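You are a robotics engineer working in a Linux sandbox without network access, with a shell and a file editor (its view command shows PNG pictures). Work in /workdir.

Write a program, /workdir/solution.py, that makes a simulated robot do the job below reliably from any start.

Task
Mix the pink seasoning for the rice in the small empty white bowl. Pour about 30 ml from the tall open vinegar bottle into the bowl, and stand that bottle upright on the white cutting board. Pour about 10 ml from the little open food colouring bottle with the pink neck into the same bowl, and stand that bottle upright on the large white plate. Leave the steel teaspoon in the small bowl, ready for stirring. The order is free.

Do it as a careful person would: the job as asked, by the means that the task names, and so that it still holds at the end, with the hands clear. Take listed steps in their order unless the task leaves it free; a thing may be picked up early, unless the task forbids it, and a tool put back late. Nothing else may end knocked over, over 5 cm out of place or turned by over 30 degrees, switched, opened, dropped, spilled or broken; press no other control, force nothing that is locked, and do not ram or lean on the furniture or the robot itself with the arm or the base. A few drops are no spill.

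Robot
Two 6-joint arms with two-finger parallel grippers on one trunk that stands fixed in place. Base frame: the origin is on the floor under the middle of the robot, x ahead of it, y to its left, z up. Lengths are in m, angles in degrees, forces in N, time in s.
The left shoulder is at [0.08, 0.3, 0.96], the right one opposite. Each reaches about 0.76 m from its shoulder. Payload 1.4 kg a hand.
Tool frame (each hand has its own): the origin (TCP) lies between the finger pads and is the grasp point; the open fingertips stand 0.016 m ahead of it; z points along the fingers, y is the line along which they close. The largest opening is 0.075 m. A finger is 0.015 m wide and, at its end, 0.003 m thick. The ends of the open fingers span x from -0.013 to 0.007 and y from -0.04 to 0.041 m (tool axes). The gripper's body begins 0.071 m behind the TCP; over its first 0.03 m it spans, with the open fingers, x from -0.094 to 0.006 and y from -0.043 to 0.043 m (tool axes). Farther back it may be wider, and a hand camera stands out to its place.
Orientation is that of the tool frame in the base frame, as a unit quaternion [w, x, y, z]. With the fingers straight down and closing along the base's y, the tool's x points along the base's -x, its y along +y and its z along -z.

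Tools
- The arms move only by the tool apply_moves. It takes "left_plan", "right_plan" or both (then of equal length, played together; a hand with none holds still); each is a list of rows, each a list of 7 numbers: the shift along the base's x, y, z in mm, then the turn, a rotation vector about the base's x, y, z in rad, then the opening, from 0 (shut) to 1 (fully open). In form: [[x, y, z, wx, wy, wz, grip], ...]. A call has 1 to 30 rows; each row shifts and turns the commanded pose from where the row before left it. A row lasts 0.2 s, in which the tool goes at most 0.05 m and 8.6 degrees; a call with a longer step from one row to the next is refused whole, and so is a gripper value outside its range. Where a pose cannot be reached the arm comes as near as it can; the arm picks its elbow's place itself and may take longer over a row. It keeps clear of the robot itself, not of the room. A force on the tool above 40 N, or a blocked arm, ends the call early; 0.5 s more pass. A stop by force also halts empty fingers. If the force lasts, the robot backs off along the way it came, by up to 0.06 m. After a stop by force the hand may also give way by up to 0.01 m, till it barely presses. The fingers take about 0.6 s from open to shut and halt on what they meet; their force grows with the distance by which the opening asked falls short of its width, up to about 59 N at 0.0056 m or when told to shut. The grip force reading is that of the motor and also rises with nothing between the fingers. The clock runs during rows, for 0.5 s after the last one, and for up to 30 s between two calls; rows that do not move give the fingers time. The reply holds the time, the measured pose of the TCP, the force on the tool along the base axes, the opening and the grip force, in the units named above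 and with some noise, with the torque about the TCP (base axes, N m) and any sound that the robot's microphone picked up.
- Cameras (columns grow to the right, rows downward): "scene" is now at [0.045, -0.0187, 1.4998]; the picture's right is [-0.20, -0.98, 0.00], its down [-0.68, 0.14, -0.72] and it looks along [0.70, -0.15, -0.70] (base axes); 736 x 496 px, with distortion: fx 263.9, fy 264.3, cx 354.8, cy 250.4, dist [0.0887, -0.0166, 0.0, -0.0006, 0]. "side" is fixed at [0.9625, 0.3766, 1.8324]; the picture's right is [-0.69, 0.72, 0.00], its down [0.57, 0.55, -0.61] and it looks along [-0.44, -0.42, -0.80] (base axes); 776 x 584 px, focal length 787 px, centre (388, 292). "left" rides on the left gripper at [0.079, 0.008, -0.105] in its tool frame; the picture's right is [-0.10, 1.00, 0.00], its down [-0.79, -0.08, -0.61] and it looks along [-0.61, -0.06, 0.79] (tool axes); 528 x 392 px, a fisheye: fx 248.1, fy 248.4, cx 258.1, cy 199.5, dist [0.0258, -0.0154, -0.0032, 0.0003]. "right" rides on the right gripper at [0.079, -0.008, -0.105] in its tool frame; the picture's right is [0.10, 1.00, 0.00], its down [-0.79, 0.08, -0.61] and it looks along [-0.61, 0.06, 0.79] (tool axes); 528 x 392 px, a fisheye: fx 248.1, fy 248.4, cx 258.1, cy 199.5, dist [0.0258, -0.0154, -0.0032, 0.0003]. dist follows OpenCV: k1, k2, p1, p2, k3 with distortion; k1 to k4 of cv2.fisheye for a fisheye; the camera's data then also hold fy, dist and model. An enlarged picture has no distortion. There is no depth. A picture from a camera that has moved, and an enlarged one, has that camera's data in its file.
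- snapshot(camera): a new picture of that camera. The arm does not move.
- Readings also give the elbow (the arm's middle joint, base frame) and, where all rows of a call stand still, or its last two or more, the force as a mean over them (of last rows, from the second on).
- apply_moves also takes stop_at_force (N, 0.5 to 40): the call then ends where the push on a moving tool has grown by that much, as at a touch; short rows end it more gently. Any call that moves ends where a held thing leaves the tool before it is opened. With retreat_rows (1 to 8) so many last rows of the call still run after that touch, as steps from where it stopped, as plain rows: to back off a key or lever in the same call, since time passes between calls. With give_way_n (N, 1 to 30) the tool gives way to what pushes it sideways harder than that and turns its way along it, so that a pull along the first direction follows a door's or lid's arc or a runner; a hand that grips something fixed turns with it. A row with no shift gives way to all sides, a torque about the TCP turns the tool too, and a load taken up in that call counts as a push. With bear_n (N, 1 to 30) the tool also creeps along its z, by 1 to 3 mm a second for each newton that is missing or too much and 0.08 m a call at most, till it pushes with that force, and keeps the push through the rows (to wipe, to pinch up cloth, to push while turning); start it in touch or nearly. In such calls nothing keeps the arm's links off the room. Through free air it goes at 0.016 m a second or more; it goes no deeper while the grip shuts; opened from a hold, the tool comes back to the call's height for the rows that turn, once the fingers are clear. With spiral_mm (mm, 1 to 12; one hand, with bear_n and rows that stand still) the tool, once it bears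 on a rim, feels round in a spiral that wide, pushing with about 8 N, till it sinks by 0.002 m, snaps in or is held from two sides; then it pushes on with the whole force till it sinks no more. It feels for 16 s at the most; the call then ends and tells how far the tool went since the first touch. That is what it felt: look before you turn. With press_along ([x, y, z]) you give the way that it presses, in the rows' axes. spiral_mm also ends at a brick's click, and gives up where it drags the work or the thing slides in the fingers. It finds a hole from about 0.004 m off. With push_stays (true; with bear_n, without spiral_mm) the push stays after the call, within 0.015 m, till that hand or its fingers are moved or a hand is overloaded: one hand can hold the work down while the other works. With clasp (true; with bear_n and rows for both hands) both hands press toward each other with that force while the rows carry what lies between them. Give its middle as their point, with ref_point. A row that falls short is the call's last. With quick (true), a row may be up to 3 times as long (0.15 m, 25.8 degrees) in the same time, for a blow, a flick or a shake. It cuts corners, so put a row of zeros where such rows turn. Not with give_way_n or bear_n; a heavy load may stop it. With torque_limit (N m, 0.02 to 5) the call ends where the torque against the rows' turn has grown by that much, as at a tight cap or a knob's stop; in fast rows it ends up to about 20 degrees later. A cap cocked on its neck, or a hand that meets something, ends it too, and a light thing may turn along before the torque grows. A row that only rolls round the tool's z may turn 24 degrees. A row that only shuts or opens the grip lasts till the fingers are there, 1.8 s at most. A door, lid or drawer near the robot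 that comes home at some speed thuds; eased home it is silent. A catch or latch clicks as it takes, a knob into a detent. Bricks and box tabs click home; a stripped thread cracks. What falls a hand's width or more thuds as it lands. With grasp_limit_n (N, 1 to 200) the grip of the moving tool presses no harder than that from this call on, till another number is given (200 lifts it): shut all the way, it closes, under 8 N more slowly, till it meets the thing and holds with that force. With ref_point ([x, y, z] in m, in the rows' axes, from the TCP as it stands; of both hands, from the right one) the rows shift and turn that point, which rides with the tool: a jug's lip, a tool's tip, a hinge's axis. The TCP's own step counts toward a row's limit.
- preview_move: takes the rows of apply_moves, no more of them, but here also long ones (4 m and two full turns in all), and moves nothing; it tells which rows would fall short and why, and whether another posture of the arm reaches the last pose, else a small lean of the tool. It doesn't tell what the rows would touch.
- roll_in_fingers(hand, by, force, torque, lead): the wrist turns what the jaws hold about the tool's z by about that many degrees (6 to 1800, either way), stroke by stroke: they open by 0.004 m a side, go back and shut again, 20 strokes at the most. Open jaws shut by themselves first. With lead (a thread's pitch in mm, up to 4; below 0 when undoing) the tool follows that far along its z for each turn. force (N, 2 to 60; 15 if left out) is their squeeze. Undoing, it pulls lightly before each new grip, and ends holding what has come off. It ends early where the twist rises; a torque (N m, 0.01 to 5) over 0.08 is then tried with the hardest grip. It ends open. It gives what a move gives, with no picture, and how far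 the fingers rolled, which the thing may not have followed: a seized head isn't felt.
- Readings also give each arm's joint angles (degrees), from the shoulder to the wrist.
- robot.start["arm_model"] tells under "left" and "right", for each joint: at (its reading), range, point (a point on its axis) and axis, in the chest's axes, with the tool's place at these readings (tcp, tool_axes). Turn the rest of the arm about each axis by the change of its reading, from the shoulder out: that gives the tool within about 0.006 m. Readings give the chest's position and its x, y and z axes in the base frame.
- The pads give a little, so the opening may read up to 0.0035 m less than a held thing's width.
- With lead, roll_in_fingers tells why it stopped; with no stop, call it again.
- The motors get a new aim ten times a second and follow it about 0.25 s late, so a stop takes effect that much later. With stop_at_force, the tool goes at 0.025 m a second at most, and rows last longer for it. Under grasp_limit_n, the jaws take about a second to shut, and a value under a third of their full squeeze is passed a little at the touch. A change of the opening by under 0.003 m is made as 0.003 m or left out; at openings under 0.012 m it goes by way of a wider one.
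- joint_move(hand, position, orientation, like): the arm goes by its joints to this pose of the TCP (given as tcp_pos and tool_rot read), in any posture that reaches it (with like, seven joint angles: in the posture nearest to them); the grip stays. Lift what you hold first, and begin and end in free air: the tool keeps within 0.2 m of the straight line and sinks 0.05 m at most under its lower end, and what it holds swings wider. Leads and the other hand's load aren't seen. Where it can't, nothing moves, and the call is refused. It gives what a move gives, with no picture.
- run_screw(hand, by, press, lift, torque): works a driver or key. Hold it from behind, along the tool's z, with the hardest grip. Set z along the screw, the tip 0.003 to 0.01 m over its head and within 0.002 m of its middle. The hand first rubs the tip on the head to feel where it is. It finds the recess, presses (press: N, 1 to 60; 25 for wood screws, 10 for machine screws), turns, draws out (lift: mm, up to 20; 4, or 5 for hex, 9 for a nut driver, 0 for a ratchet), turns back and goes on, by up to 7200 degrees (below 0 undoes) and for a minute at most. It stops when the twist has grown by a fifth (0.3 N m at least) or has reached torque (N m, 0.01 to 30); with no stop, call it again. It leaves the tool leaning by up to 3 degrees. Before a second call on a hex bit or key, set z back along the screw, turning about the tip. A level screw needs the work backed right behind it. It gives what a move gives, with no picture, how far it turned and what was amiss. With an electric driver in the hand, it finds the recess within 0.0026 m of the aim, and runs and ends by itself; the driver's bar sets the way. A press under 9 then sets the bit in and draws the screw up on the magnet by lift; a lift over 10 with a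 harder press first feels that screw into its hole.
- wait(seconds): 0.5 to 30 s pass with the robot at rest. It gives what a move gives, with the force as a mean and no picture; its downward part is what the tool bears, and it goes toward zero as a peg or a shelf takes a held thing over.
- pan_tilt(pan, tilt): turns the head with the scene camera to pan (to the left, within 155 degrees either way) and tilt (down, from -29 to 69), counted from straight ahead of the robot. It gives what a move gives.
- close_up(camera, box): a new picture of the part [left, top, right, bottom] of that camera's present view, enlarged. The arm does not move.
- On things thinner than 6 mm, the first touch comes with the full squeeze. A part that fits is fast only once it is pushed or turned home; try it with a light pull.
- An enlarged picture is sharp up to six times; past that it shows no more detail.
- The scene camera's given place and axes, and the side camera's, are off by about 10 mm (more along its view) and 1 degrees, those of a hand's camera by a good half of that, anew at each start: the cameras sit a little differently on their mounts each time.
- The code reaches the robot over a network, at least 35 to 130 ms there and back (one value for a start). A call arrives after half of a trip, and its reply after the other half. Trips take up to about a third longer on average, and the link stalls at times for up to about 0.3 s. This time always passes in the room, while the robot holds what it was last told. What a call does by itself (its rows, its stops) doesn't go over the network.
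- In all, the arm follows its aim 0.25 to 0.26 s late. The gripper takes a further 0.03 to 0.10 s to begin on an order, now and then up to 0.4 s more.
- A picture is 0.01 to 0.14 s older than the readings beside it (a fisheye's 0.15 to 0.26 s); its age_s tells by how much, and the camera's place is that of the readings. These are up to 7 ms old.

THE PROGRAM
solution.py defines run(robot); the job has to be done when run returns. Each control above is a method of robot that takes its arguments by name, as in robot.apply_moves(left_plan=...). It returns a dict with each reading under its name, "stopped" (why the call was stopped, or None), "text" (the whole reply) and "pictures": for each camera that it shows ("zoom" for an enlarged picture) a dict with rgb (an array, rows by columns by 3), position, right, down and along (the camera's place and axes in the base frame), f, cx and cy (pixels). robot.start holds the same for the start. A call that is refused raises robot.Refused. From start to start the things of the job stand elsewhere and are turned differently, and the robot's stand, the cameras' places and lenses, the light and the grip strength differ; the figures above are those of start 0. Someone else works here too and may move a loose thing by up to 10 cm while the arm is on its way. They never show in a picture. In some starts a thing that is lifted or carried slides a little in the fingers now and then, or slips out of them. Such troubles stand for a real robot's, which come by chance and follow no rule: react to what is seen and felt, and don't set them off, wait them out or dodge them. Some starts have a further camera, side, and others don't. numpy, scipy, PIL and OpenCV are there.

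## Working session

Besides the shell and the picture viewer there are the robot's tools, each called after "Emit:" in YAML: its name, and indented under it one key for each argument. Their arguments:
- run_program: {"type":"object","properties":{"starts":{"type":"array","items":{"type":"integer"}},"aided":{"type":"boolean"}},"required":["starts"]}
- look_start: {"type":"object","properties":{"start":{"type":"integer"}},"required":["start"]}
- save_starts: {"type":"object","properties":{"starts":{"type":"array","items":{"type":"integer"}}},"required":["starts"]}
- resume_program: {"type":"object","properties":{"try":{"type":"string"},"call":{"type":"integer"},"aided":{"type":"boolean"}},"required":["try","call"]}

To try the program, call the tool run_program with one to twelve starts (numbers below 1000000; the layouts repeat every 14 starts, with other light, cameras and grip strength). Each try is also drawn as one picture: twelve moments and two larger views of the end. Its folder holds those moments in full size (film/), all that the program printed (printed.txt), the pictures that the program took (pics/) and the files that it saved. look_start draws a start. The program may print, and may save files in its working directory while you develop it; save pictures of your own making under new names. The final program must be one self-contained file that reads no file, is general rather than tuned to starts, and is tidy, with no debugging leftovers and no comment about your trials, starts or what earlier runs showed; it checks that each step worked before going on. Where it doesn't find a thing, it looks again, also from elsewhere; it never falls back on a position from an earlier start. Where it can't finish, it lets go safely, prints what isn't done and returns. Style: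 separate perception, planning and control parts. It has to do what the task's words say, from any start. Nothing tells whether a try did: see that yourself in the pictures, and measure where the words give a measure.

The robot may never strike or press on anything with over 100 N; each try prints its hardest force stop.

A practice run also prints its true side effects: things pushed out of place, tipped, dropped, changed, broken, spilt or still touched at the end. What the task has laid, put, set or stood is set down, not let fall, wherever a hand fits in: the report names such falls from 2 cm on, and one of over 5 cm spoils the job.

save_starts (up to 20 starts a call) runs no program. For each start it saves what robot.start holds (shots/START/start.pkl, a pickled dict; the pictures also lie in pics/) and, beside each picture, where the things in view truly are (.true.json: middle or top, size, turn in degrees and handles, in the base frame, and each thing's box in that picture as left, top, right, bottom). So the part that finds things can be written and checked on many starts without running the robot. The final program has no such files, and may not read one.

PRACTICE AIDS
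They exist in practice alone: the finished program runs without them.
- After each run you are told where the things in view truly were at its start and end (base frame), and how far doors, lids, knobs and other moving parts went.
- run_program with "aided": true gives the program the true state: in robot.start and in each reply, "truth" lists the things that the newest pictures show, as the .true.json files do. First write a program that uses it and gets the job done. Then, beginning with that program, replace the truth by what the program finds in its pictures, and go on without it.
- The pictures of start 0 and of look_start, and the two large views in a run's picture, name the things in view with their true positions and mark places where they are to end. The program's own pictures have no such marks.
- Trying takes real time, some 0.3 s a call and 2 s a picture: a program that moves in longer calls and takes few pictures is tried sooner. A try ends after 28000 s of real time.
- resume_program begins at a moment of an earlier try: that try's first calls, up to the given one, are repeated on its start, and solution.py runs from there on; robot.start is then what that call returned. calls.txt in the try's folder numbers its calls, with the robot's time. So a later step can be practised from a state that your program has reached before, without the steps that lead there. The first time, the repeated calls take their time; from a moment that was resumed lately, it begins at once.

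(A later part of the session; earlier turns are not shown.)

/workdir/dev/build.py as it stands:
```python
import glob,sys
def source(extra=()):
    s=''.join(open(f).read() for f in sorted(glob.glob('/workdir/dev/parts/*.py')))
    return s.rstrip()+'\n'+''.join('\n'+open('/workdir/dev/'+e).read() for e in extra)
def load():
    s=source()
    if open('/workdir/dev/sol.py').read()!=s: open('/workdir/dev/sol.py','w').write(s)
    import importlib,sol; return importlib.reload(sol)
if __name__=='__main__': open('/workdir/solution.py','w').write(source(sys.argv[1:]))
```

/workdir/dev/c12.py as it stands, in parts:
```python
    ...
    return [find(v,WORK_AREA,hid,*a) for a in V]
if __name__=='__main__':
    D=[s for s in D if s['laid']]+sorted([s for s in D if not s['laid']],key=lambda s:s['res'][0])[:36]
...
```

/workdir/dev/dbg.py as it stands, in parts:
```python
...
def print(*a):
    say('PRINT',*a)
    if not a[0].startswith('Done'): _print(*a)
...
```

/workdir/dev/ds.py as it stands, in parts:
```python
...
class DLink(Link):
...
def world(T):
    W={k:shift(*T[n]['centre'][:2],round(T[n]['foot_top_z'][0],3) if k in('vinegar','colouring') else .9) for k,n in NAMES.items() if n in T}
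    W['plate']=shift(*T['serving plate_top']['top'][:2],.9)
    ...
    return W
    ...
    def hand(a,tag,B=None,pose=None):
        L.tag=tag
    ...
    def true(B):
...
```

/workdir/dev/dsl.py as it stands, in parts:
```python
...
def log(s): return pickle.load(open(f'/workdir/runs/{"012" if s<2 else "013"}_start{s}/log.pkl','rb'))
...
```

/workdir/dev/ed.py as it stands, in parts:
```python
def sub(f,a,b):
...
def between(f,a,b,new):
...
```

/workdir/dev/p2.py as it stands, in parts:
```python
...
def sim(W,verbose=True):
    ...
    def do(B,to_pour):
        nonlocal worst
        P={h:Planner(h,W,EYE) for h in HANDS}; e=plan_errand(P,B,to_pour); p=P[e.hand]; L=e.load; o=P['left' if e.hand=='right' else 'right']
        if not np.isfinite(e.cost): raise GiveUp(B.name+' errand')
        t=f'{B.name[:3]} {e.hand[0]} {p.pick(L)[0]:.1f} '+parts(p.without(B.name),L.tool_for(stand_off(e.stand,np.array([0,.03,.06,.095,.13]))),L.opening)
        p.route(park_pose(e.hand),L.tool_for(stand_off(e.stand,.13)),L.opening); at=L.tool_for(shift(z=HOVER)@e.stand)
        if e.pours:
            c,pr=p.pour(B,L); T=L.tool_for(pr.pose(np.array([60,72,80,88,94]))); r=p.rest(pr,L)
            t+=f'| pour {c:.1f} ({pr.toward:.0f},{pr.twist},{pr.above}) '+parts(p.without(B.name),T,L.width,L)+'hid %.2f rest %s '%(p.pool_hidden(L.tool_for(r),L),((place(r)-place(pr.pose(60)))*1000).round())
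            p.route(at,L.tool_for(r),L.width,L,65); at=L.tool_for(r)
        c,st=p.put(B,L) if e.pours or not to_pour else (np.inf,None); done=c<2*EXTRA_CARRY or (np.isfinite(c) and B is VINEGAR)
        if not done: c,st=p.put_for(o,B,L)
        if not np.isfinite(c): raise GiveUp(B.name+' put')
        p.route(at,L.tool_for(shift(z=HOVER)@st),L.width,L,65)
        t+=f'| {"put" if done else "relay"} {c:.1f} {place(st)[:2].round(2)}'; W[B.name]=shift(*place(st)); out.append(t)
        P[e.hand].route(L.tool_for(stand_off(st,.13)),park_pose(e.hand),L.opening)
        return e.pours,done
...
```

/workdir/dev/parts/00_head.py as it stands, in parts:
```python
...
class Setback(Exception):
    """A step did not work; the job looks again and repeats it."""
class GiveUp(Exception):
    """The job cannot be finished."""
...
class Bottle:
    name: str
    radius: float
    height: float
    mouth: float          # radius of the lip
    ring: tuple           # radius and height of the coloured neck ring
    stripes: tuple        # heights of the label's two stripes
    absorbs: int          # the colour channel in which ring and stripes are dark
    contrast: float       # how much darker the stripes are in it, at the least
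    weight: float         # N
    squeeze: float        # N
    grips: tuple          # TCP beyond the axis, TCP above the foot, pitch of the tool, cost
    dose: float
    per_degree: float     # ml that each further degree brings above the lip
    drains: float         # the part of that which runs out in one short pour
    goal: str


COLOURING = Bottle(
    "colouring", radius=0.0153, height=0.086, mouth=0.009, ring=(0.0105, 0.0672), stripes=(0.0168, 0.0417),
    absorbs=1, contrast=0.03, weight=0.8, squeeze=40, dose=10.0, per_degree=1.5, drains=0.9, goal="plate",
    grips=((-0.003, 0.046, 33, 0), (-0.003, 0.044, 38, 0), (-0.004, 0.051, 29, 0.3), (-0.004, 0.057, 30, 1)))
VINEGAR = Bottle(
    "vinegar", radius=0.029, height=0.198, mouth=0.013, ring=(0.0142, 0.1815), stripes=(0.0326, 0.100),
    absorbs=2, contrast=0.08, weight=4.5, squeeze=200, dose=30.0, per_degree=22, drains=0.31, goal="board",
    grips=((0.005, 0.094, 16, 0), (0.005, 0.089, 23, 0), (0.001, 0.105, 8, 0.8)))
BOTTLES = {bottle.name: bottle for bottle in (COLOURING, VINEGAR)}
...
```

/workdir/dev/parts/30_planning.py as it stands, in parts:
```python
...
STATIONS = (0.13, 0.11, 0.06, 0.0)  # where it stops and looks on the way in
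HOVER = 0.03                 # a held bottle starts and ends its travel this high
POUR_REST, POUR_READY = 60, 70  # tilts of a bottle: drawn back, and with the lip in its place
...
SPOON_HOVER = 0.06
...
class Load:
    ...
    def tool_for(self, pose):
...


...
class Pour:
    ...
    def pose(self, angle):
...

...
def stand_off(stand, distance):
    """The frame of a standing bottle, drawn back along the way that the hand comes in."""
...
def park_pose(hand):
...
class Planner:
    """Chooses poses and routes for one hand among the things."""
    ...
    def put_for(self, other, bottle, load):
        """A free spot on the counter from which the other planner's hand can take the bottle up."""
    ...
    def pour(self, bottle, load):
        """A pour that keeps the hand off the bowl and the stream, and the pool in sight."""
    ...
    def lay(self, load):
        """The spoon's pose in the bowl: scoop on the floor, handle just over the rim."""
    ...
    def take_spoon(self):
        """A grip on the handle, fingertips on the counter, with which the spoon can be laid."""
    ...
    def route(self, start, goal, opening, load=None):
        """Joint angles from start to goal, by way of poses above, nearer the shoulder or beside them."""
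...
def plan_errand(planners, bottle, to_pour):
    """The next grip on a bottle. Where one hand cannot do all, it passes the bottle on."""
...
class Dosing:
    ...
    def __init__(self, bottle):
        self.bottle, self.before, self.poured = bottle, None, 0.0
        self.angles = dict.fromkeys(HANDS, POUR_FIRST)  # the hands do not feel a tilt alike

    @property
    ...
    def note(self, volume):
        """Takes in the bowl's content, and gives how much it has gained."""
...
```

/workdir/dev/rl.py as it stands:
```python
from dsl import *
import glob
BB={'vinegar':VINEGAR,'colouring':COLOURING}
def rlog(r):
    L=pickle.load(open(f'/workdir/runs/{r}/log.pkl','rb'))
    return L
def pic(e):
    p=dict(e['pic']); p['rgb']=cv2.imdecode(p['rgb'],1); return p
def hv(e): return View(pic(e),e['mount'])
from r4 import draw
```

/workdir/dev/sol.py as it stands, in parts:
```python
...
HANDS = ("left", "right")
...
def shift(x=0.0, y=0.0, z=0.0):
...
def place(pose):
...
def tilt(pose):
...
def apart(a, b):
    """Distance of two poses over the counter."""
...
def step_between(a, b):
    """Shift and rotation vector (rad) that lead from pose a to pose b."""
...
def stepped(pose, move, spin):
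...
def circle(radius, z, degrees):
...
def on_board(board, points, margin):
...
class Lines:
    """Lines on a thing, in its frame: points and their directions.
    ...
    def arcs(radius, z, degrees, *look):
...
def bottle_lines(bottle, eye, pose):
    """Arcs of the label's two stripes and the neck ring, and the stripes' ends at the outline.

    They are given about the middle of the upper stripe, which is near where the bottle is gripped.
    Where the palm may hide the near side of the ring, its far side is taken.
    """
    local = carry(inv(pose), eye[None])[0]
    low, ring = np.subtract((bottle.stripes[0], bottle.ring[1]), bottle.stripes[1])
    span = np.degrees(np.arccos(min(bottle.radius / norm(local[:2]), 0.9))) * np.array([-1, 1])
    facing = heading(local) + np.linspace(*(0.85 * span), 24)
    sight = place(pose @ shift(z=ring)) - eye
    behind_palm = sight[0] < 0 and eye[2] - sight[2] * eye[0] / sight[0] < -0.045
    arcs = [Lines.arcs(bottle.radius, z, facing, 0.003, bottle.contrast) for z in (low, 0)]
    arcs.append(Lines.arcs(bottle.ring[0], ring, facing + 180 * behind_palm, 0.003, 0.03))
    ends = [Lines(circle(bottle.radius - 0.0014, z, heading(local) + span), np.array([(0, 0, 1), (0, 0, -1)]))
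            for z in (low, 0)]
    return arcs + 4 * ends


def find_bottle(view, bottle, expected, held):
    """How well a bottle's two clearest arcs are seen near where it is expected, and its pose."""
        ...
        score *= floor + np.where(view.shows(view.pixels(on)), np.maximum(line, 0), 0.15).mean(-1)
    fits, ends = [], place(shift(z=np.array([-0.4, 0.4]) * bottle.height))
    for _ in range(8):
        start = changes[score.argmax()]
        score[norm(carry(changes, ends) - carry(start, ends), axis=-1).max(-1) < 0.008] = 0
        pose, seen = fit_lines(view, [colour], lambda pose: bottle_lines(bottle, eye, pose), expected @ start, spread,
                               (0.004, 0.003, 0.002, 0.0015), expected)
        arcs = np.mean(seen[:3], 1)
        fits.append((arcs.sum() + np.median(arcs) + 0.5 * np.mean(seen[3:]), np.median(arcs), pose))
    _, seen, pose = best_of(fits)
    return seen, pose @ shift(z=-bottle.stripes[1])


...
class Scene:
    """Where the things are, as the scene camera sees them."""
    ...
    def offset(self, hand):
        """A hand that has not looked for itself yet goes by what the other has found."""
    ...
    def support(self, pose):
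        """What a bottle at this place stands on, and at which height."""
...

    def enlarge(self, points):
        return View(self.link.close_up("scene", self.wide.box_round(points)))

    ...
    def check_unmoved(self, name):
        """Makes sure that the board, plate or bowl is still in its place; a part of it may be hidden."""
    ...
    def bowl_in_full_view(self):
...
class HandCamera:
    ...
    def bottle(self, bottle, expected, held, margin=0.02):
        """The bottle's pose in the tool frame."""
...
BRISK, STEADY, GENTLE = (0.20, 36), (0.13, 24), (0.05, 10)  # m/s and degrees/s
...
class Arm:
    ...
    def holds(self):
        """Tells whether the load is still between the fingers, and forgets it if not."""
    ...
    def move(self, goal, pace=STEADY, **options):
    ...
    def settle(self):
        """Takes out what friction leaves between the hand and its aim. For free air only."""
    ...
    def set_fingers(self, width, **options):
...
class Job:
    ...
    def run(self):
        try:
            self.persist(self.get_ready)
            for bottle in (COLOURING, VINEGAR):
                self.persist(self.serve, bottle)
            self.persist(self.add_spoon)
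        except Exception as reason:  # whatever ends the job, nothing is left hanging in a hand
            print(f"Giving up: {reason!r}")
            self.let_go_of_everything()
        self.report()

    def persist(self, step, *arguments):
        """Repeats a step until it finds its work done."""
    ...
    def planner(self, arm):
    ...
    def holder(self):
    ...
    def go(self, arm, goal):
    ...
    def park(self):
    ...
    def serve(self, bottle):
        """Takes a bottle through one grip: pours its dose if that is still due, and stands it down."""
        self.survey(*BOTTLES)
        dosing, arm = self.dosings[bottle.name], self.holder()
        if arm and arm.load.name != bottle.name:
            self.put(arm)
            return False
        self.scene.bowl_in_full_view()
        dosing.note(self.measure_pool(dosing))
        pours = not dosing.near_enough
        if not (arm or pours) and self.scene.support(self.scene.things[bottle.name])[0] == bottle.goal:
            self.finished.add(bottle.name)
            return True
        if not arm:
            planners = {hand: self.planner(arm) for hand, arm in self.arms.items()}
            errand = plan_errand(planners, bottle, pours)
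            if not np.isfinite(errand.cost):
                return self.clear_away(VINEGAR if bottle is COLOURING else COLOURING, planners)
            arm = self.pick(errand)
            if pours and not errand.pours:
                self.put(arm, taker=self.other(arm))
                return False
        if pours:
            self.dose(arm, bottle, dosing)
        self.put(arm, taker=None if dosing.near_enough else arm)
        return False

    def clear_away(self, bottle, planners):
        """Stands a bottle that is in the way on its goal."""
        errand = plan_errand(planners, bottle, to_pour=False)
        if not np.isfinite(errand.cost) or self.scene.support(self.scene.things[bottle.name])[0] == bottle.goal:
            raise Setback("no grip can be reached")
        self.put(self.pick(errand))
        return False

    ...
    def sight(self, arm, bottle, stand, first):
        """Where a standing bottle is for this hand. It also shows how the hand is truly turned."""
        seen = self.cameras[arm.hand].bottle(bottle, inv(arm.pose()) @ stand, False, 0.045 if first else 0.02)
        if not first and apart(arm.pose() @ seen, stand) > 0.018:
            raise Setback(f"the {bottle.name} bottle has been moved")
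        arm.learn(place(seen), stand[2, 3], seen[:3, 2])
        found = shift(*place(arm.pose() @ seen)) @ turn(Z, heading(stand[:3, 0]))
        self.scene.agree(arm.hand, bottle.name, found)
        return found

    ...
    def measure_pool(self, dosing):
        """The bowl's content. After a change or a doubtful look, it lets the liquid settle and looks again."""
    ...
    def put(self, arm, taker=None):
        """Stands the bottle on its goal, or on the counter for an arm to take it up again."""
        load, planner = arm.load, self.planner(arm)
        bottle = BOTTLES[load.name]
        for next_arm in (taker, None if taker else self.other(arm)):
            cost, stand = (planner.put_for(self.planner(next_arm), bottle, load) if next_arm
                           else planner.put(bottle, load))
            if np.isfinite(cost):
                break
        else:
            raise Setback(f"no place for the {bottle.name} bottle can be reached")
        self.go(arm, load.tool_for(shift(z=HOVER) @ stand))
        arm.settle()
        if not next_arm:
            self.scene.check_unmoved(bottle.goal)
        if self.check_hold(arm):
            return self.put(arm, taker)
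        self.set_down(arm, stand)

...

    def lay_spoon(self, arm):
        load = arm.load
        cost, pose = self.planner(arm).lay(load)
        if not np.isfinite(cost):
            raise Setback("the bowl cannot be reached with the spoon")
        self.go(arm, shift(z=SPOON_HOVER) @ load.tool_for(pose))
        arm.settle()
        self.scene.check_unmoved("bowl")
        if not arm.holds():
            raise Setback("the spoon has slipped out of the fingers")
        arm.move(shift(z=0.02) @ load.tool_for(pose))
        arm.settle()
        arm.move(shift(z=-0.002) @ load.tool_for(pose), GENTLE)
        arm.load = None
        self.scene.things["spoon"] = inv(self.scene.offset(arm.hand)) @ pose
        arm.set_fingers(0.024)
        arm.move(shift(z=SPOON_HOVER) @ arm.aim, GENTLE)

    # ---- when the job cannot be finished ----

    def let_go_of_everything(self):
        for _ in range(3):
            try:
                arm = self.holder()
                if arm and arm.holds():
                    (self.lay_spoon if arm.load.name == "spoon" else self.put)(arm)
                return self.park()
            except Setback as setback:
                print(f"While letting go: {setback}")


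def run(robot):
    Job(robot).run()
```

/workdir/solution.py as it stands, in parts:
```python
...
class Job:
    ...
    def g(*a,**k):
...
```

```bash
cd /workdir/dev; cat > e37.py <<'EOF'
from ed import *
sub('h','''    contrast: float       # how much darker the stripes are in it, at the least
''','')
sub('h','''contrast=0.03, ''','')
sub('h','''contrast=0.08, ''','')
sub('v','''    arcs = [Lines.arcs(bottle.radius, z, facing, 0.003, bottle.contrast) for z in (low, 0)]
''','''    arcs = [Lines.arcs(bottle.radius, z, facing, 0.003, 0.03) for z in (low, 0)]
''')
sub('v','''        fits.append((arcs.sum() + np.median(arcs) + 0.5 * np.mean(seen[3:]), np.median(arcs), pose))
''','''        unlikely = 0 if held else (tilt(inv(expected) @ pose) / 12) ** 2
        fits.append((arcs.sum() + np.median(arcs) + 0.5 * np.mean(seen[3:]) - unlikely, np.median(arcs), pose))
''')
sub('j','''        if not first and apart(arm.pose() @ seen, stand) > 0.018:
''','''        if not first and apart(arm.pose() @ seen @ shift(z=bottle.stripes[1]), stand) > 0.018:
''')
EOF
python3 e37.py; cat > d5.py <<'EOF'
from rl import *
import sys
D=[]
for r in sorted(glob.glob('/workdir/runs/030_*')+glob.glob('/workdir/runs/024_start13*'))[int(sys.argv[1])::2]:
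    L=rlog(r.split('/')[-1])
    for i,e in enumerate(L):
        if 'mount' in e and not e['held']:
            B=BB[e['B']]; s,p=find_bottle(hv(e),B,e['expected'],e['held']); g=shift(z=B.stripes[1])
            m,w=step_between(np.eye(4),inv(e['res'][1]@g)@p@g)
            m2,w2=step_between(np.eye(4),inv(e['expected']@g)@p@g)
            D.append((s,e['res'][0],norm(m)*1000,np.degrees(norm(w))))
            if D[-1][2]>1.2 or D[-1][3]>1 or s<.62: print(r[-12:],i,e['B'],np.round(D[-1],2),(m2*1000).round(0),np.degrees(w2).round(1),flush=True)
print(len(D),np.percentile(D,[0,5,50,95,100],axis=0))
EOF
(python3 d5.py 0 > d5a.txt &  python3 d5.py 1 > d5b.txt; wait); cat d5a.txt d5b.txt; cat ds.py | head -40; ls ../shots | head -3; ls ../shots/0 ../shots/0/pics
```

```text
030_start217 93 vinegar [ 0.96  0.96 11.8   5.15] [ 1. -0.  1.] [ 0.2 -0.2  0. ]
76 [[ 0.833  0.833  0.     0.   ]
 [ 0.875  0.875  0.     0.   ]
 [ 1.     1.     0.     0.001]
 [ 1.     1.     0.052  0.063]
 [ 1.     1.    11.796  5.155]]
030_start223 96 vinegar [0.58 0.58 0.   0.  ] [-0. -1. -1.] [-0.9 -0.1 -0. ]
78 [[0.583 0.583 0.    0.   ]
 [0.792 0.792 0.    0.   ]
 [1.    1.    0.002 0.002]
 [1.    1.    0.056 0.071]
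 [1.    1.    0.151 0.244]]
# ---- dataset run (truth in place of perception) ----
import pickle
NAMES={'vinegar':'rice vinegar bottle','colouring':'food colouring bottle','bowl':'small rice bowl','yellow cap':'vinegar cap','pink cap':'colouring cap'}
class DLink(Link):
    def __init__(s,robot):
        super().__init__(robot); s.T={}; s.log=[]; s.note(robot.start); s.tag=''
    def note(s,r):
        for t in r.get('truth',[]): s.T[t['name']+('_top' if 'top' in t else '')]=t
    def call(s,name,**a):
        r=super().call(name,**a); s.note(r)
        if r['pictures']: s.log.append(dict(name=name,tag=s.tag,args=a,state={k:v for k,v in s.readings.items() if k not in('pictures','text','arm_model','truth')},T=dict(s.T),pics=r['pictures']))
        return r
def world(T):
    W={k:shift(*T[n]['centre'][:2],round(T[n]['foot_top_z'][0],3) if k in('vinegar','colouring') else .9) for k,n in NAMES.items() if n in T}
    W['plate']=shift(*T['serving plate_top']['top'][:2],.9)
    W['board']=shift(*T['board_top']['top'][:2],.9)@turn(Z,T['board_top']['yaw']+90)
    W['spoon']=shift(*T['teaspoon']['centre'][:2],.9)@turn(Z,T['teaspoon']['yaw']+180)@shift(-.07)
    return W
def run(robot):
    L=DLink(robot); np.set_printoptions(precision=4,suppress=True)
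    try: ds(L)
    finally: pickle.dump(L.log,open('log.pkl','wb'))
def ds(L):
    A={h:Arm(L,h) for h in HANDS}
    for a in A.values(): a.move(shift(z=.13)@a.aim,BRISK); a.travel(joints_for(a.hand,np.array([a.aim,park_pose(a.hand)]))[0],BRISK)
    L.call('pan_tilt',pan=0,tilt=48); L.tag='wide'; wide=View(L.snapshot('scene')); eye=place(wide.pose)
    def survey(tag):
        L.tag=tag
        for y0,y1 in((.52,-.02),(.02,-.52)): L.close_up('scene',wide.box_round(np.array([(.31,y0,.9),(.31,y1,.9),(.96,y0,.9),(.96,y1,.9),(.82,y1,1.12)])))
    survey('survey')
    def P(h): return Planner(h,world(L.T),eye)
    HV={}
    def hand(a,tag,B=None,pose=None):
        L.tag=tag
        if B is None: HV[a.hand]=v=View(L.snapshot(a.hand)); v.pose=inv(a.reading())@v.pose; return
        pts=carry(inv(a.pose())@pose,circle(B.radius+.035,np.array([[-.02],[B.height+.02]]),np.arange(0,360,30)).reshape(-1,3))
        box=HV[a.hand].box_round(pts)
        L.close_up(a.hand,box) if box[3]-box[1]<260 else L.snapshot(a.hand)
        L.log[-1]['guess']=inv(a.pose())@pose; L.log[-1]['B']=B.name
    for a in A.values():
0
1
10
../shots/0:
pics
start.pkl

../shots/0/pics:
000_left.json
000_left.png
000_left.true.json
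000_right.json
000_right.png
000_right.true.json
000_scene.json
000_scene.png
000_scene.true.json
000_side.json
000_side.png
000_side.true.json
```

```bash
cd /workdir/dev; cat > d8.py <<'EOF'
from rl import *
import json
def layout(s):
    T={}
    for c in('scene','side'):
        try: J=json.load(open(f'/workdir/shots/{s}/pics/000_{c}.true.json'))
        except FileNotFoundError: continue
        for t in (J if isinstance(J,list) else J['things']): T[t['name']+('_top' if 'top' in t else '')]=t
    return world(T)
RAD={'vinegar':.03,'colouring':.016,'bowl':.059,'plate':.1,'pink cap':.012,'yellow cap':.016}
def pts(n,p): return (place(p@shift(np.arange(0.01,.14,.02)))[:,:2],.012) if n=='spoon' else (place(p)[None,:2],RAD[n])
def case(k):
    rng=np.random.default_rng(k); W=layout(100+k%14); mv=None
    n=rng.choice(['vinegar','colouring','bowl','spoon','none'])
    front=W['board'][0,3]-.44
    if n!='none':
        for _ in range(100):
            d=circle(rng.uniform(.04,.1),0,rng.uniform(0,360)); p=shift(*d)@W[n]; a,r=pts(n,p)
            ok=a[:,0].min()-r>front+.01 and not on_board(W['board'],np.c_[a,a[:,0]*0],-r-.005).any()
            for m in W:
                if m not in(n,'board'):
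                    b,q=pts(m,W[m]); ok&=(norm(a[:,None]-b,axis=-1).min()-r-q)>.015
            if ok: W[n]=p; mv=(str(n),d[:2].round(3)); break
    off={h:shift(*rng.normal(0,[.008,.006])) for h in HANDS}; com=shift(*rng.normal(0,[.005,.004]))
    sk={h:(rng.normal(0,.01),stepped(np.eye(4),np.zeros(3),np.radians(rng.normal(0,2.2,3)))) for h in HANDS}
    return {k:com@v for k,v in W.items()},off,sk,mv
def sim(k):
    W,off,sk,mv=case(k); log=[]
    def P(h): return Planner(h,lambda p:shift(z=-sk[h][0])@p@inv(sk[h][1]),{n:off[h]@v for n,v in W.items()},np.array([.045,0,1.5]))
    O={'left':'right','right':'left'}
    def put(h,B,load,at,taker=None):
        for nx in (taker,None if taker else O[h]):
            c,s=P(h).put_for(P(nx),B,load) if nx else P(h).put(B,load)
            if np.isfinite(c): break
        else: raise Setback('no place')
        log.append(f'put{"_for" if nx else ""} {c:.1f}')
        P(h).route(at,load.tool_for(shift(z=HOVER)@s),load.width,load); W[B.name]=inv(off[h])@s
        P(h).route(load.tool_for(stand_off(s,STATIONS[0])),park_pose(h),load.opening)
        return not nx
    def pick(e):
        P(e.hand).route(park_pose(e.hand),e.load.tool_for(stand_off(e.stand,STATIONS[0])),e.load.opening)
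        return e.load.tool_for(shift(z=HOVER)@e.stand)
    try:
        done=set()
        for B in (COLOURING,VINEGAR):
            pours=True
            for t in range(6):
                PP={h:P(h) for h in HANDS}; e=plan_errand(PP,B,pours); log.append(f'| {B.name[:3]} {e.hand[0]} {e.cost:.1f}')
                if not np.isfinite(e.cost):
                    B2=VINEGAR if B is COLOURING else COLOURING; e=plan_errand(PP,B2,False)
                    if not np.isfinite(e.cost) or B2.name in done: raise Setback('no grip')
                    log.append('clear'); 
                    if put(e.hand,B2,e.load,pick(e)): done.add(B2.name)
                    continue
                at=pick(e)
                if pours and not e.pours: put(e.hand,B,e.load,at,O[e.hand]); continue
                if pours:
                    c,p=P(e.hand).pour(B,e.load); log.append(f'pour {c:.1f}'); to=e.load.tool_for(p.pose(POUR_REST))
                    P(e.hand).route(at,to,e.load.width,e.load); at=to; pours=False
                if put(e.hand,B,e.load,at): done.add(B.name); break
            else: raise Setback('loops')
        c,load,h=min([(*P(h).take_spoon(),h) for h in HANDS],key=lambda o:o[0]); log.append(f'| spoon {h[0]} {c:.1f}')
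        if not np.isfinite(c): raise Setback('no spoon grip')
        p=P(h); sp=p.things['spoon']; p.route(park_pose(h),shift(z=.085)@load.tool_for(sp),load.opening)
        c,l=p.lay(load); top=shift(z=SPOON_HOVER)@load.tool_for(l); p.route(shift(z=SPOON_HOVER)@load.tool_for(sp),top,.01,load)
        W['spoon']=inv(off[h])@l; P(h).route(top,park_pose(h),.024); res='ok'
    except Setback as s: res=f'FAIL {s}'
    return f'{k} L{(100+k%14)%14} {res} {mv} '+' '.join(log)
if __name__=='__main__':
    for k in eval(sys.argv[1]):
        t=time.time(); print(sim(k),f'{time.time()-t:.0f}s',flush=True)
EOF
export OMP_NUM_THREADS=1 OPENBLAS_NUM_THREADS=1; timeout 500 python3 d8.py "range(0,2)"
```

```text
0 L2 ok None | col l 3.0 pour 1.9 put 0.6 | vin r 3.2 pour 1.3 put 1.9 | spoon r 2.3 4s
1 L3 ok ('bowl', array([-0.037,  0.09 ])) | col l 4.5 pour 2.0 put 0.4 | vin r 2.6 pour 1.2 put 1.3 | spoon r 2.1 3s
```

```bash
cd /workdir/dev; export OMP_NUM_THREADS=1 OPENBLAS_NUM_THREADS=1; (timeout 560 python3 d8.py "range(0,280,2)" > d8a.txt & timeout 560 python3 d8.py "range(1,280,2)" > d8b.txt; wait); cat d8a.txt d8b.txt | wc -l; grep -h FAIL d8a.txt d8b.txt | cut -c1-200; grep -hc put_for d8a.txt d8b.txt
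```

```text
280
3
1
```

```bash
cd /workdir/dev; cat d8a.txt d8b.txt | python3 -c "
import sys,re
R=[]
for l in sys.stdin:
    c=[float(x) for x in re.findall(r'(?:col|vin|spoon) [lr] (\S+)',l)]
    R.append((max(c),l.strip()))
R.sort(reverse=True)
for c,l in R[:14]: print(l[:170])
"; grep -h put_for d8a.txt d8b.txt | cut -c1-170; export OMP_NUM_THREADS=1 OPENBLAS_NUM_THREADS=1; (timeout 540 python3 d8.py "range(280,600,2)" > d8c.txt & timeout 540 python3 d8.py "range(281,600,2)" > d8d.txt; wait); cat d8c.txt d8d.txt | wc -l; grep -h FAIL d8c.txt d8d.txt | cut -c1-200
```

```text
236 L0 ok ('bowl', array([0.027, 0.07 ])) | col l 7.8 pour 1.6 put 0.5 | vin r 5.6 pour 1.4 put 6.8 | spoon r 1.5 3s
5 L7 ok ('spoon', array([0.054, 0.019])) | col l 7.6 pour 5.4 put 0.7 | vin r 5.4 pour 1.3 put 6.6 | spoon r 4.3 3s
75 L7 ok ('spoon', array([ 0.065, -0.072])) | col l 6.7 pour 4.8 put 0.7 | vin r 5.1 pour 1.2 put 2.7 | spoon r 3.6 3s
54 L0 ok ('colouring', array([-0.033, -0.059])) | col l 6.6 pour 1.7 put 0.5 | vin r 3.7 pour 1.2 put 2.4 | spoon r 1.3 4s
30 L4 ok ('vinegar', array([0.055, 0.036])) | col l 3.8 pour 2.2 put 0.7 | vin r 6.4 pour 1.4 put 3.5 | spoon r 3.2 3s
250 L0 ok ('colouring', array([ 0.031, -0.065])) | col r 6.3 pour 1.4 put_for 0.7 | col l 0.5 put 0.4 | vin r 4.1 pour 1.2 put 1.8 | spoon r 1.4 4s
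96 L0 ok None | col l 6.2 pour 1.9 put 0.5 | vin r 3.9 pour 1.2 put 1.6 | spoon r 1.4 4s
103 L7 ok ('bowl', array([0.022, 0.049])) | col l 6.2 pour 2.9 put 0.7 | vin r 3.9 pour 1.3 put 2.5 | spoon r 1.5 4s
198 L4 ok ('bowl', array([ 0.016, -0.072])) | col r 6.1 pour 1.9 put_for 0.5 | col l 0.4 put 0.4 | vin r 5.1 pour 1.3 put 2.7 | spoon r 3.0 4s
243 L7 ok None | col r 6.0 pour 1.4 put 3.2 | vin r 5.3 pour 1.3 put 8.3 | spoon r 1.6 4s
89 L7 ok None | col l 5.8 pour 4.0 put 0.7 | vin r 5.4 pour 1.3 put 5.9 | spoon r 1.9 4s
206 L12 ok ('bowl', array([ 0.022, -0.04 ])) | col r 5.8 pour 3.1 put 1.7 | vin r 5.3 pour 1.5 put 2.6 | spoon r 3.2 3s
194 L0 ok None | col l 5.8 pour 1.8 put 0.5 | vin r 5.0 pour 1.2 put 2.6 | spoon r 1.4 3s
19 L7 ok ('bowl', array([-0.014,  0.094])) | col l 5.8 pour 2.0 put 0.5 | vin r 3.9 pour 1.3 put 1.5 | spoon r 1.9 4s
180 L0 ok ('colouring', array([0.023, 0.047])) | col l 3.4 pour 1.8 put 0.5 | vin r 5.3 pour 1.3 put_for 0.1 | vin l 3.7 put 2.5 | spoon r 1.5 4s
198 L4 ok ('bowl', array([ 0.016, -0.072])) | col r 6.1 pour 1.9 put_for 0.5 | col l 0.4 put 0.4 | vin r 5.1 pour 1.3 put 2.7 | spoon r 3.0 4s
250 L0 ok ('colouring', array([ 0.031, -0.065])) | col r 6.3 pour 1.4 put_for 0.7 | col l 0.5 put 0.4 | vin r 4.1 pour 1.2 put 1.8 | spoon r 1.4 4s
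201 L7 ok ('colouring', array([-0.072,  0.005])) | col l 5.2 pour 3.5 put 0.7 | vin r 5.3 pour 1.3 put_for 0.2 | vin l 2.9 put 2.8 | spoon r 1.7 4s
293
```

```bash
cd /workdir/dev; python3 build.py dbg.py; cd ..; python3 -c "import solution"
```

```text
(no output)
```

Emit:
run_program:
  starts: [217]

```text
start 217: the program ran to its end; ended at 462 s after 288 calls; force stops 0; side effects: none; picture: runs/031_start217/film.png
truly, at the start (base frame, m): rice vinegar bottle middle [0.687, -0.268, 0.999], turned 53.0 degrees; small rice bowl middle [0.563, -0.138, 0.93], turned 70.0 degrees; board top [0.815, -0.02, 0.911], turned -88.0 degrees; food colouring bottle middle [0.648, 0.002, 0.943], turned -78.0 degrees; serving plate top [0.488, 0.258, 0.906], turned 174.0 degrees; teaspoon middle [0.414, -0.032, 0.907], turned -98.0 degrees; serving plate middle [0.488, 0.258, 0.91], turned 174.0 degrees; vinegar cap middle [0.55, -0.4, 0.908], turned -90.0 degrees; right unit drawer middle [0.627, -0.3, 0.78], slid to 0.0 (shut 0.0, open 0.475); colouring cap middle [0.65, 0.33, 0.908], turned -90.0 degrees; right middle cupboard door middle [0.429, 0.176, 0.51], turned to 0.0 degrees (shut 0.0, open 108.0)
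truly, at the end (base frame, m): rice vinegar bottle middle [0.748, 0.099, 1.01], turned 98.0 degrees; small rice bowl middle [0.563, -0.138, 0.93], turned 70.0 degrees; board top [0.815, -0.02, 0.911], turned -89.0 degrees; food colouring bottle middle [0.503, 0.257, 0.949], turned -55.0 degrees; serving plate top [0.488, 0.258, 0.906], turned 174.0 degrees; teaspoon middle [0.6, -0.119, 0.952], turned -136.0 degrees
truly, parts that move: right unit drawer slides from 0 (shut) to 475 (open) mm: 0 at the start, 0 to 0 on the way, 0 at the end; right middle cupboard door turns from 0 (shut) to 108 (open) degrees: 0 at the start, 0 to 0 on the way, 0 at the end; lunch box catch turns from 0 (shut) to 100 (open) degrees: 0 at the start, 0 to 0 on the way, 0 at the end; lunch box lid turns from 0 (shut) to 105 (open) degrees: -0 at the start, -0 to -0 on the way, -0 at the end
col . 83.9:3.9 85.9:4.7 87.9:9.8 = 9.7
vin . . 82.0:-0.8 . 84.4:-0.7 . . . 88.1:2.3 88.7:2.2 89.4:4.5 90.3:13.7 90.9:25.5 90.0:25.7 90.9:32.3 = 32.1
```

```bash
cd /workdir/dev; python3 build.py; cat > tidy.py <<'EOF'
import ast,re,collections,builtins
s=open('/workdir/solution.py').read(); t=ast.parse(s)
print(len(s.splitlines()),'lines; long:',[(i+1,len(l)) for i,l in enumerate(s.splitlines()) if len(l)>120])
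print('trailing',[i+1 for i,l in enumerate(s.splitlines()) if l!=l.rstrip()], 'triple blank',[s[:m.start()].count('\n')+1 for m in re.finditer(r'\n\n\n\n',s)])
cnt=collections.Counter(re.findall(r'[A-Za-z_]\w*',s))
defs=[n.name for n in ast.walk(t) if isinstance(n,(ast.FunctionDef,ast.ClassDef))]
defs+=[x.id for n in t.body if isinstance(n,ast.Assign) for tg in n.targets for x in ast.walk(tg) if isinstance(x,ast.Name)]
defs+=[a.asname or a.name for n in t.body if isinstance(n,(ast.Import,ast.ImportFrom)) for a in n.names]
defs+=[n.target.id for c in ast.walk(t) if isinstance(c,ast.ClassDef) for n in c.body if isinstance(n,ast.AnnAssign)]
print('unused',[d for d in defs if cnt[d]<2])
glob=set(defs)|set(dir(builtins))
for f in ast.walk(t):
    if isinstance(f,ast.FunctionDef):
        st={n.id for n in ast.walk(f) if isinstance(n,ast.Name) and isinstance(n.ctx,ast.Store)}|{a.arg for g in ast.walk(f) if isinstance(g,ast.arguments) for a in g.args+[x for x in(g.vararg,g.kwarg) if x]}
        ld={n.id for n in ast.walk(f) if isinstance(n,ast.Name) and isinstance(n.ctx,ast.Load)}
        if st-ld-{'_','self'}: print('unused local',f.name,st-ld-{'_','self'})
print([ (i+1,l.strip()) for i,l in enumerate(s.splitlines()) if re.search(r'\b(start \d|trial|debug|earlier|truth|open\(|pickle|TODO)',l)])
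print([ (i+1,l.strip()) for i,l in enumerate(s.splitlines()) if 'print(' in l])
EOF
python3 tidy.py; grep -n -B3 "^# =====" ../solution.py | grep -v "=====" | head -60 | cut -c1-80
```

```text
1844 lines; long: []
trailing [] triple blank []
unused []
[]
[(1481, 'print(f"Giving up: {reason!r}")'), (1492, 'print(f"Trying again: {setback}")'), (1497, 'print(f"{\'Done\' if done else \'NOT done\'}: {what}")'), (1840, 'print(f"While letting go: {setback}")')]
22-    """The job cannot be finished."""
23-
24-
26-# The things
--
85-}
86-
87-
89-# Geometry
--
224-FOREARM_BALLS = np.array([(FOREARM[0] * t, 0, FOREARM[1] * t, 0.045) for t i
225-
226-
228-# Perception
--
871-        return pose if score > 0.38 else None
872-
873-
875-# Planning
--
1268-    def back_off(self, hand, degrees):
1269-        """The tilt is no longer sure by this much."""
1270-        self.angles[hand] = max(self.angles[hand] - degrees, POUR_FIRST)
1272-# Control
--
1455-        return False
1456-
1457-
1459-# The job
```

```bash
cd /workdir/dev; cat > e38.py <<'EOF'
from ed import *
sub('j','''            self.persist(self.add_spoon)
''','''            self.persist(self.add_spoon)
            for bottle in (COLOURING, VINEGAR):
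                if not self.scene.on_goal(bottle):
                    self.finished.remove(bottle.name)
                    self.persist(self.serve, bottle)
''')
sub('j','''        self.scene.bowl_in_full_view()
        dosing.note(self.measure_pool(dosing))
        pours = not dosing.near_enough
        if not (arm or pours) and self.scene.support(self.scene.things[bottle.name])[0] == bottle.goal:
            self.finished.add(bottle.name)
            return True
''','''        if not dosing.closed:
            self.scene.bowl_in_full_view()
            dosing.note(self.measure_pool(dosing))
        pours = not dosing.near_enough
        if not (arm or pours) and self.scene.on_goal(bottle):
            dosing.closed = True
            self.finished.add(bottle.name)
            return True
''')
sub('j','''        if not np.isfinite(errand.cost) or self.scene.support(self.scene.things[bottle.name])[0] == bottle.goal:
''','''        if not np.isfinite(errand.cost) or self.scene.on_goal(bottle):
''')
sub('v','''    def enlarge(self, points):
''','''    def on_goal(self, bottle):
        return self.support(self.things[bottle.name])[0] == bottle.goal

    def enlarge(self, points):
''')
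sub('p','''        self.bottle, self.before, self.poured = bottle, None, 0.0
''','''        self.bottle, self.before, self.poured = bottle, None, 0.0
        self.closed = False  # once it is, what the bowl gains is not from this bottle
''')
between('j','''    def lay_spoon(self, arm):''','''

def run(robot):''','''    def lay_spoon(self, arm):
        cost, pose = self.planner(arm).lay(arm.load)
        if not np.isfinite(cost):
            raise Setback("the bowl cannot be reached with the spoon")
        self.bring_spoon(arm, pose)
        self.scene.check_unmoved("bowl")
        self.release_spoon(arm, pose)

    def bring_spoon(self, arm, pose):
        self.go(arm, shift(z=SPOON_HOVER) @ arm.load.tool_for(pose))
        arm.settle()

    def release_spoon(self, arm, pose):
        if not arm.holds():
            raise Setback("the spoon has slipped out of the fingers")
        arm.move(shift(z=0.02) @ arm.load.tool_for(pose))
        arm.settle()
        arm.move(shift(z=-0.002) @ arm.load.tool_for(pose), GENTLE)
        arm.load = None
        self.scene.things["spoon"] = inv(self.scene.offset(arm.hand)) @ pose
        arm.set_fingers(0.024)
        arm.move(shift(z=SPOON_HOVER) @ arm.aim, GENTLE)

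    # ---- when the job cannot be finished ----

    def let_go_of_everything(self):
        """Puts what is held back on the counter, and takes the hands away."""
        for _ in range(3):
            try:
                arm = self.holder()
                if arm and arm.holds():
                    self.put_back(arm)
                return self.park()
            except Exception as trouble:
                print(f"While letting go: {trouble!r}")

    def put_back(self, arm):
        if arm.load.name in BOTTLES:
            self.put(arm, taker=arm)
        else:
            pose = self.planner(arm).things["spoon"]
            self.bring_spoon(arm, pose)
            self.release_spoon(arm, pose)
''')
EOF
python3 e38.py
python3 - <<'EOF'
s=open('/workdir/dev/build.py').read()
s=s.replace("s=''.join(open(f).read() for f in","s='\\n\\n\\n'.join(open(f).read().strip('\\n') for f in")
open('/workdir/dev/build.py','w').write(s)
EOF
cat > giveup.py <<'EOF'
# test layer: forces the give-up paths, chosen by the board's place
_cu=Scene.check_unmoved
def cu(s,name):
    j=_J[0]; h=j.holder()
    if h and h.load.name=='spoon': raise GiveUp('test spoon')
    return _cu(s,name)
Scene.check_unmoved=cu
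_tip=Job.tip
def tip(arm,pour,angle):
    if arm.load.name=='vinegar' and _J[0].scene.things['board'][0,3]>.79: raise ValueError('test bottle')
    _tip(arm,pour,angle)
Job.tip=staticmethod(tip)
EOF
python3 build.py; python3 tidy.py; python3 build.py dbg.py giveup.py; cd ..; python3 -c "import solution"
grep -h " update " runs/03[01]_*/dbg.txt >/dev/null; for f in runs/030_* runs/027_*; do grep " update " $f/dbg.txt | tail -1 | cut -d' ' -f5- | sed 's/pin.*//' | cut -c1-150; done | head -24
```

```text
1870 lines; long: []
trailing [] triple blank []
unused []
[]
[(1491, 'print(f"Giving up: {reason!r}")'), (1502, 'print(f"Trying again: {setback}")'), (1507, 'print(f"{\'Done\' if done else \'NOT done\'}: {what}")'), (1858, 'print(f"While letting go: {trouble!r}")')]
unseen ['spoon'] boa[0.764 0.012] pla[0.53  0.256] bow[ 0.534 -0.024] vin[0.723 0.078] col[0.542 0.252] 
unseen ['spoon'] boa[ 0.752 -0.013] pla[0.441 0.237] bow[ 0.519 -0.122] vin[ 0.694 -0.13 ] col[0.437 0.226] 
unseen ['spoon'] boa[ 0.806 -0.024] pla[0.481 0.264] bow[ 0.567 -0.039] vin[ 0.741 -0.126] col[0.479 0.26 ] 
unseen ['spoon'] boa[0.739 0.022] pla[0.509 0.26 ] bow[ 0.524 -0.012] vin[0.685 0.059] col[0.513 0.26 ] 
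unseen ['spoon'] boa[0.742 0.011] pla[0.415 0.345] bow[ 0.506 -0.078] vin[ 0.692 -0.091] col[0.42  0.338] 
unseen [] boa[ 0.819 -0.015] pla[0.497 0.263] bow[ 0.566 -0.13 ] vin[0.44 0.1 ] col[0.502 0.264] 
unseen ['spoon'] boa[0.739 0.062] pla[0.449 0.419] bow[ 0.504 -0.02 ] vin[0.694 0.115] col[0.458 0.424] 
unseen ['spoon'] boa[0.774 0.04 ] pla[0.526 0.279] bow[0.527 0.062] vin[ 0.725 -0.055] col[0.531 0.28 ] 
unseen ['spoon'] boa[0.75 0.08] pla[0.514 0.314] bow[0.525 0.059] vin[ 0.692 -0.027] col[0.518 0.317] 
unseen ['spoon'] boa[ 0.832 -0.027] pla[0.506 0.227] bow[ 0.611 -0.037] vin[ 0.772 -0.124] col[0.509 0.231] 
unseen ['spoon'] boa[0.78  0.023] pla[0.531 0.265] bow[ 0.539 -0.09 ] vin[0.713 0.114] col[0.529 0.263] 
unseen ['spoon'] boa[ 0.835 -0.027] pla[0.596 0.213] bow[ 0.521 -0.049] vin[ 0.773 -0.129] col[0.61  0.209] 
unseen ['spoon'] boa[ 0.789 -0.015] pla[0.469 0.278] bow[ 0.556 -0.031] vin[ 0.725 -0.091] col[0.468 0.274] 
unseen ['spoon'] boa[0.762 0.024] pla[0.508 0.262] bow[ 0.535 -0.016] vin[0.703 0.074] col[0.503 0.261] 
unseen ['spoon'] boa[0.756 0.036] pla[0.43 0.38] bow[ 0.516 -0.059] vin[ 0.701 -0.064] col[0.434 0.386] 
unseen ['spoon'] boa[ 0.804 -0.032] pla[0.484 0.244] bow[ 0.562 -0.15 ] vin[0.73  0.066] col[0.472 0.219] 
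unseen ['spoon'] boa[0.771 0.026] pla[0.472 0.382] bow[ 0.528 -0.053] vin[0.727 0.129] col[0.481 0.386] 
unseen ['spoon'] boa[0.729 0.01 ] pla[0.501 0.246] bow[0.499 0.038] vin[ 0.667 -0.069] col[0.504 0.238] 
unseen [] boa[ 0.836 -0.005] pla[0.468 0.226] bow[ 0.616 -0.1  ] vin[0.773 0.113] col[0.449 0.227] 
unseen ['spoon'] boa[0.763 0.058] pla[0.515 0.302] bow[0.526 0.04 ] vin[ 0.705 -0.004] col[0.523 0.305] 
unseen ['spoon'] boa[ 0.777 -0.021] pla[0.466 0.228] bow[ 0.573 -0.03 ] vin[ 0.704 -0.118] col[0.465 0.226] 
unseen ['spoon'] boa[0.792 0.018] pla[0.54  0.268] bow[ 0.546 -0.095] vin[0.738 0.107] col[0.535 0.271] 
unseen ['spoon'] boa[ 0.825 -0.021] pla[0.577 0.222] bow[ 0.509 -0.044] vin[ 0.764 -0.093] col[0.576 0.224] 
unseen ['spoon'] boa[ 0.748 -0.066] pla[0.429 0.208] bow[ 0.544 -0.113] vin[ 0.693 -0.163] col[0.418 0.203] 
```

Emit:
run_program:
  starts: [219,222]

```text
start 219: the program ran to its end; ended at 399 s after 240 calls; force stops 0; side effects: none; picture: runs/032_start219/film.png
truly, at the start (base frame, m): rice vinegar bottle middle [0.558, -0.1, 0.999], turned 16.0 degrees; small rice bowl middle [0.519, 0.055, 0.93], turned 121.0 degrees; board top [0.765, 0.03, 0.911], turned -88.0 degrees; food colouring bottle middle [0.391, 0.064, 0.943], turned -163.0 degrees; serving plate top [0.52, 0.27, 0.906], turned -90.0 degrees; teaspoon middle [0.418, -0.108, 0.907], turned 81.0 degrees; serving plate middle [0.52, 0.27, 0.91], turned -90.0 degrees; vinegar cap middle [0.5, -0.35, 0.908], turned -90.0 degrees; right unit drawer middle [0.577, -0.25, 0.78], slid to 0.0 (shut 0.0, open 0.475); colouring cap middle [0.6, 0.38, 0.908], turned -90.0 degrees; right middle cupboard door middle [0.379, 0.226, 0.51], turned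 to 0.0 degrees (shut 0.0, open 108.0)
truly, at the end (base frame, m): rice vinegar bottle middle [0.708, -0.063, 1.01], turned -22.0 degrees; small rice bowl middle [0.519, 0.055, 0.93], turned 121.0 degrees; board top [0.765, 0.03, 0.911], turned -88.0 degrees; food colouring bottle middle [0.527, 0.27, 0.949], turned -140.0 degrees; serving plate top [0.52, 0.27, 0.906], turned -90.0 degrees; teaspoon middle [0.423, -0.109, 0.907], turned 79.0 degrees
truly, parts that move: right unit drawer slides from 0 (shut) to 475 (open) mm: 0 at the start, 0 to 0 on the way, 0 at the end; right middle cupboard door turns from 0 (shut) to 108 (open) degrees: 0 at the start, 0 to 0 on the way, 0 at the end; lunch box catch turns from 0 (shut) to 100 (open) degrees: 0 at the start, 0 to 0 on the way, 0 at the end
Giving up: GiveUp('test spoon')
NOT done: spoon in the bowl
col . . 85.2:3.5 87.3:7.6 88.0:8.7 89.0:9.2 89.8:9.4 = 9.4
vin . . . . 85.6:0.7 86.8:7.9 87.7:17.6 87.5:25.3 87.2:27.5 87.6:31.2 = 31.3

start 222: the program ran to its end; ended at 208 s after 137 calls; force stops 0; side effects: none; picture: runs/032_start222/film.png
truly, at the start (base frame, m): rice vinegar bottle middle [0.55, -0.15, 0.999], turned 102.0 degrees; small rice bowl middle [0.595, -0.03, 0.93], turned 105.0 degrees; board top [0.815, -0.02, 0.911], turned -88.0 degrees; food colouring bottle middle [0.473, 0.054, 0.943], turned 7.0 degrees; serving plate top [0.487, 0.229, 0.906], turned -104.0 degrees; teaspoon middle [0.409, -0.114, 0.907], turned 89.0 degrees; serving plate middle [0.487, 0.229, 0.91], turned -104.0 degrees; vinegar cap middle [0.55, -0.4, 0.908], turned -90.0 degrees; right unit drawer middle [0.627, -0.3, 0.78], slid to 0.0 (shut 0.0, open 0.475); colouring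 cap middle [0.65, 0.33, 0.908], turned -90.0 degrees; right middle cupboard door middle [0.429, 0.176, 0.51], turned to 0.0 degrees (shut 0.0, open 108.0)
truly, at the end (base frame, m): rice vinegar bottle middle [0.644, -0.199, 0.999], turned 72.0 degrees; small rice bowl middle [0.595, -0.03, 0.93], turned 105.0 degrees; board top [0.815, -0.02, 0.911], turned -88.0 degrees; food colouring bottle middle [0.495, 0.232, 0.949], turned 30.0 degrees; serving plate top [0.487, 0.229, 0.906], turned -104.0 degrees; teaspoon middle [0.409, -0.114, 0.907], turned 89.0 degrees
truly, parts that move: right unit drawer slides from 0 (shut) to 475 (open) mm: 0 at the start, 0 to 0 on the way, 0 at the end; right middle cupboard door turns from 0 (shut) to 108 (open) degrees: 0 at the start, 0 to 0 on the way, 0 at the end; lunch box catch turns from 0 (shut) to 100 (open) degrees: 0 at the start, 0 to 0 on the way, 0 at the end
Giving up: ValueError('test bottle')
NOT done: -0.1 of 30 ml vinegar poured
NOT done: vinegar bottle on the board
NOT done: spoon in the bowl
col . . 85.5:3.9 87.4:8.0 87.9:9.1 88.9:10.0 = 10.0
```

```bash
cd /workdir/dev; python3 build.py; python3 tidy.py; cp ../solution.py final_033.py; cp -r parts parts_033; cd ..; python3 -c "import solution"; tail -5 solution.py
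```

```text
1870 lines; long: []
trailing [] triple blank []
unused []
[]
[(1491, 'print(f"Giving up: {reason!r}")'), (1502, 'print(f"Trying again: {setback}")'), (1507, 'print(f"{\'Done\' if done else \'NOT done\'}: {what}")'), (1858, 'print(f"While letting go: {trouble!r}")')]
            self.release_spoon(arm, pose)


def run(robot):
    Job(robot).run()
```

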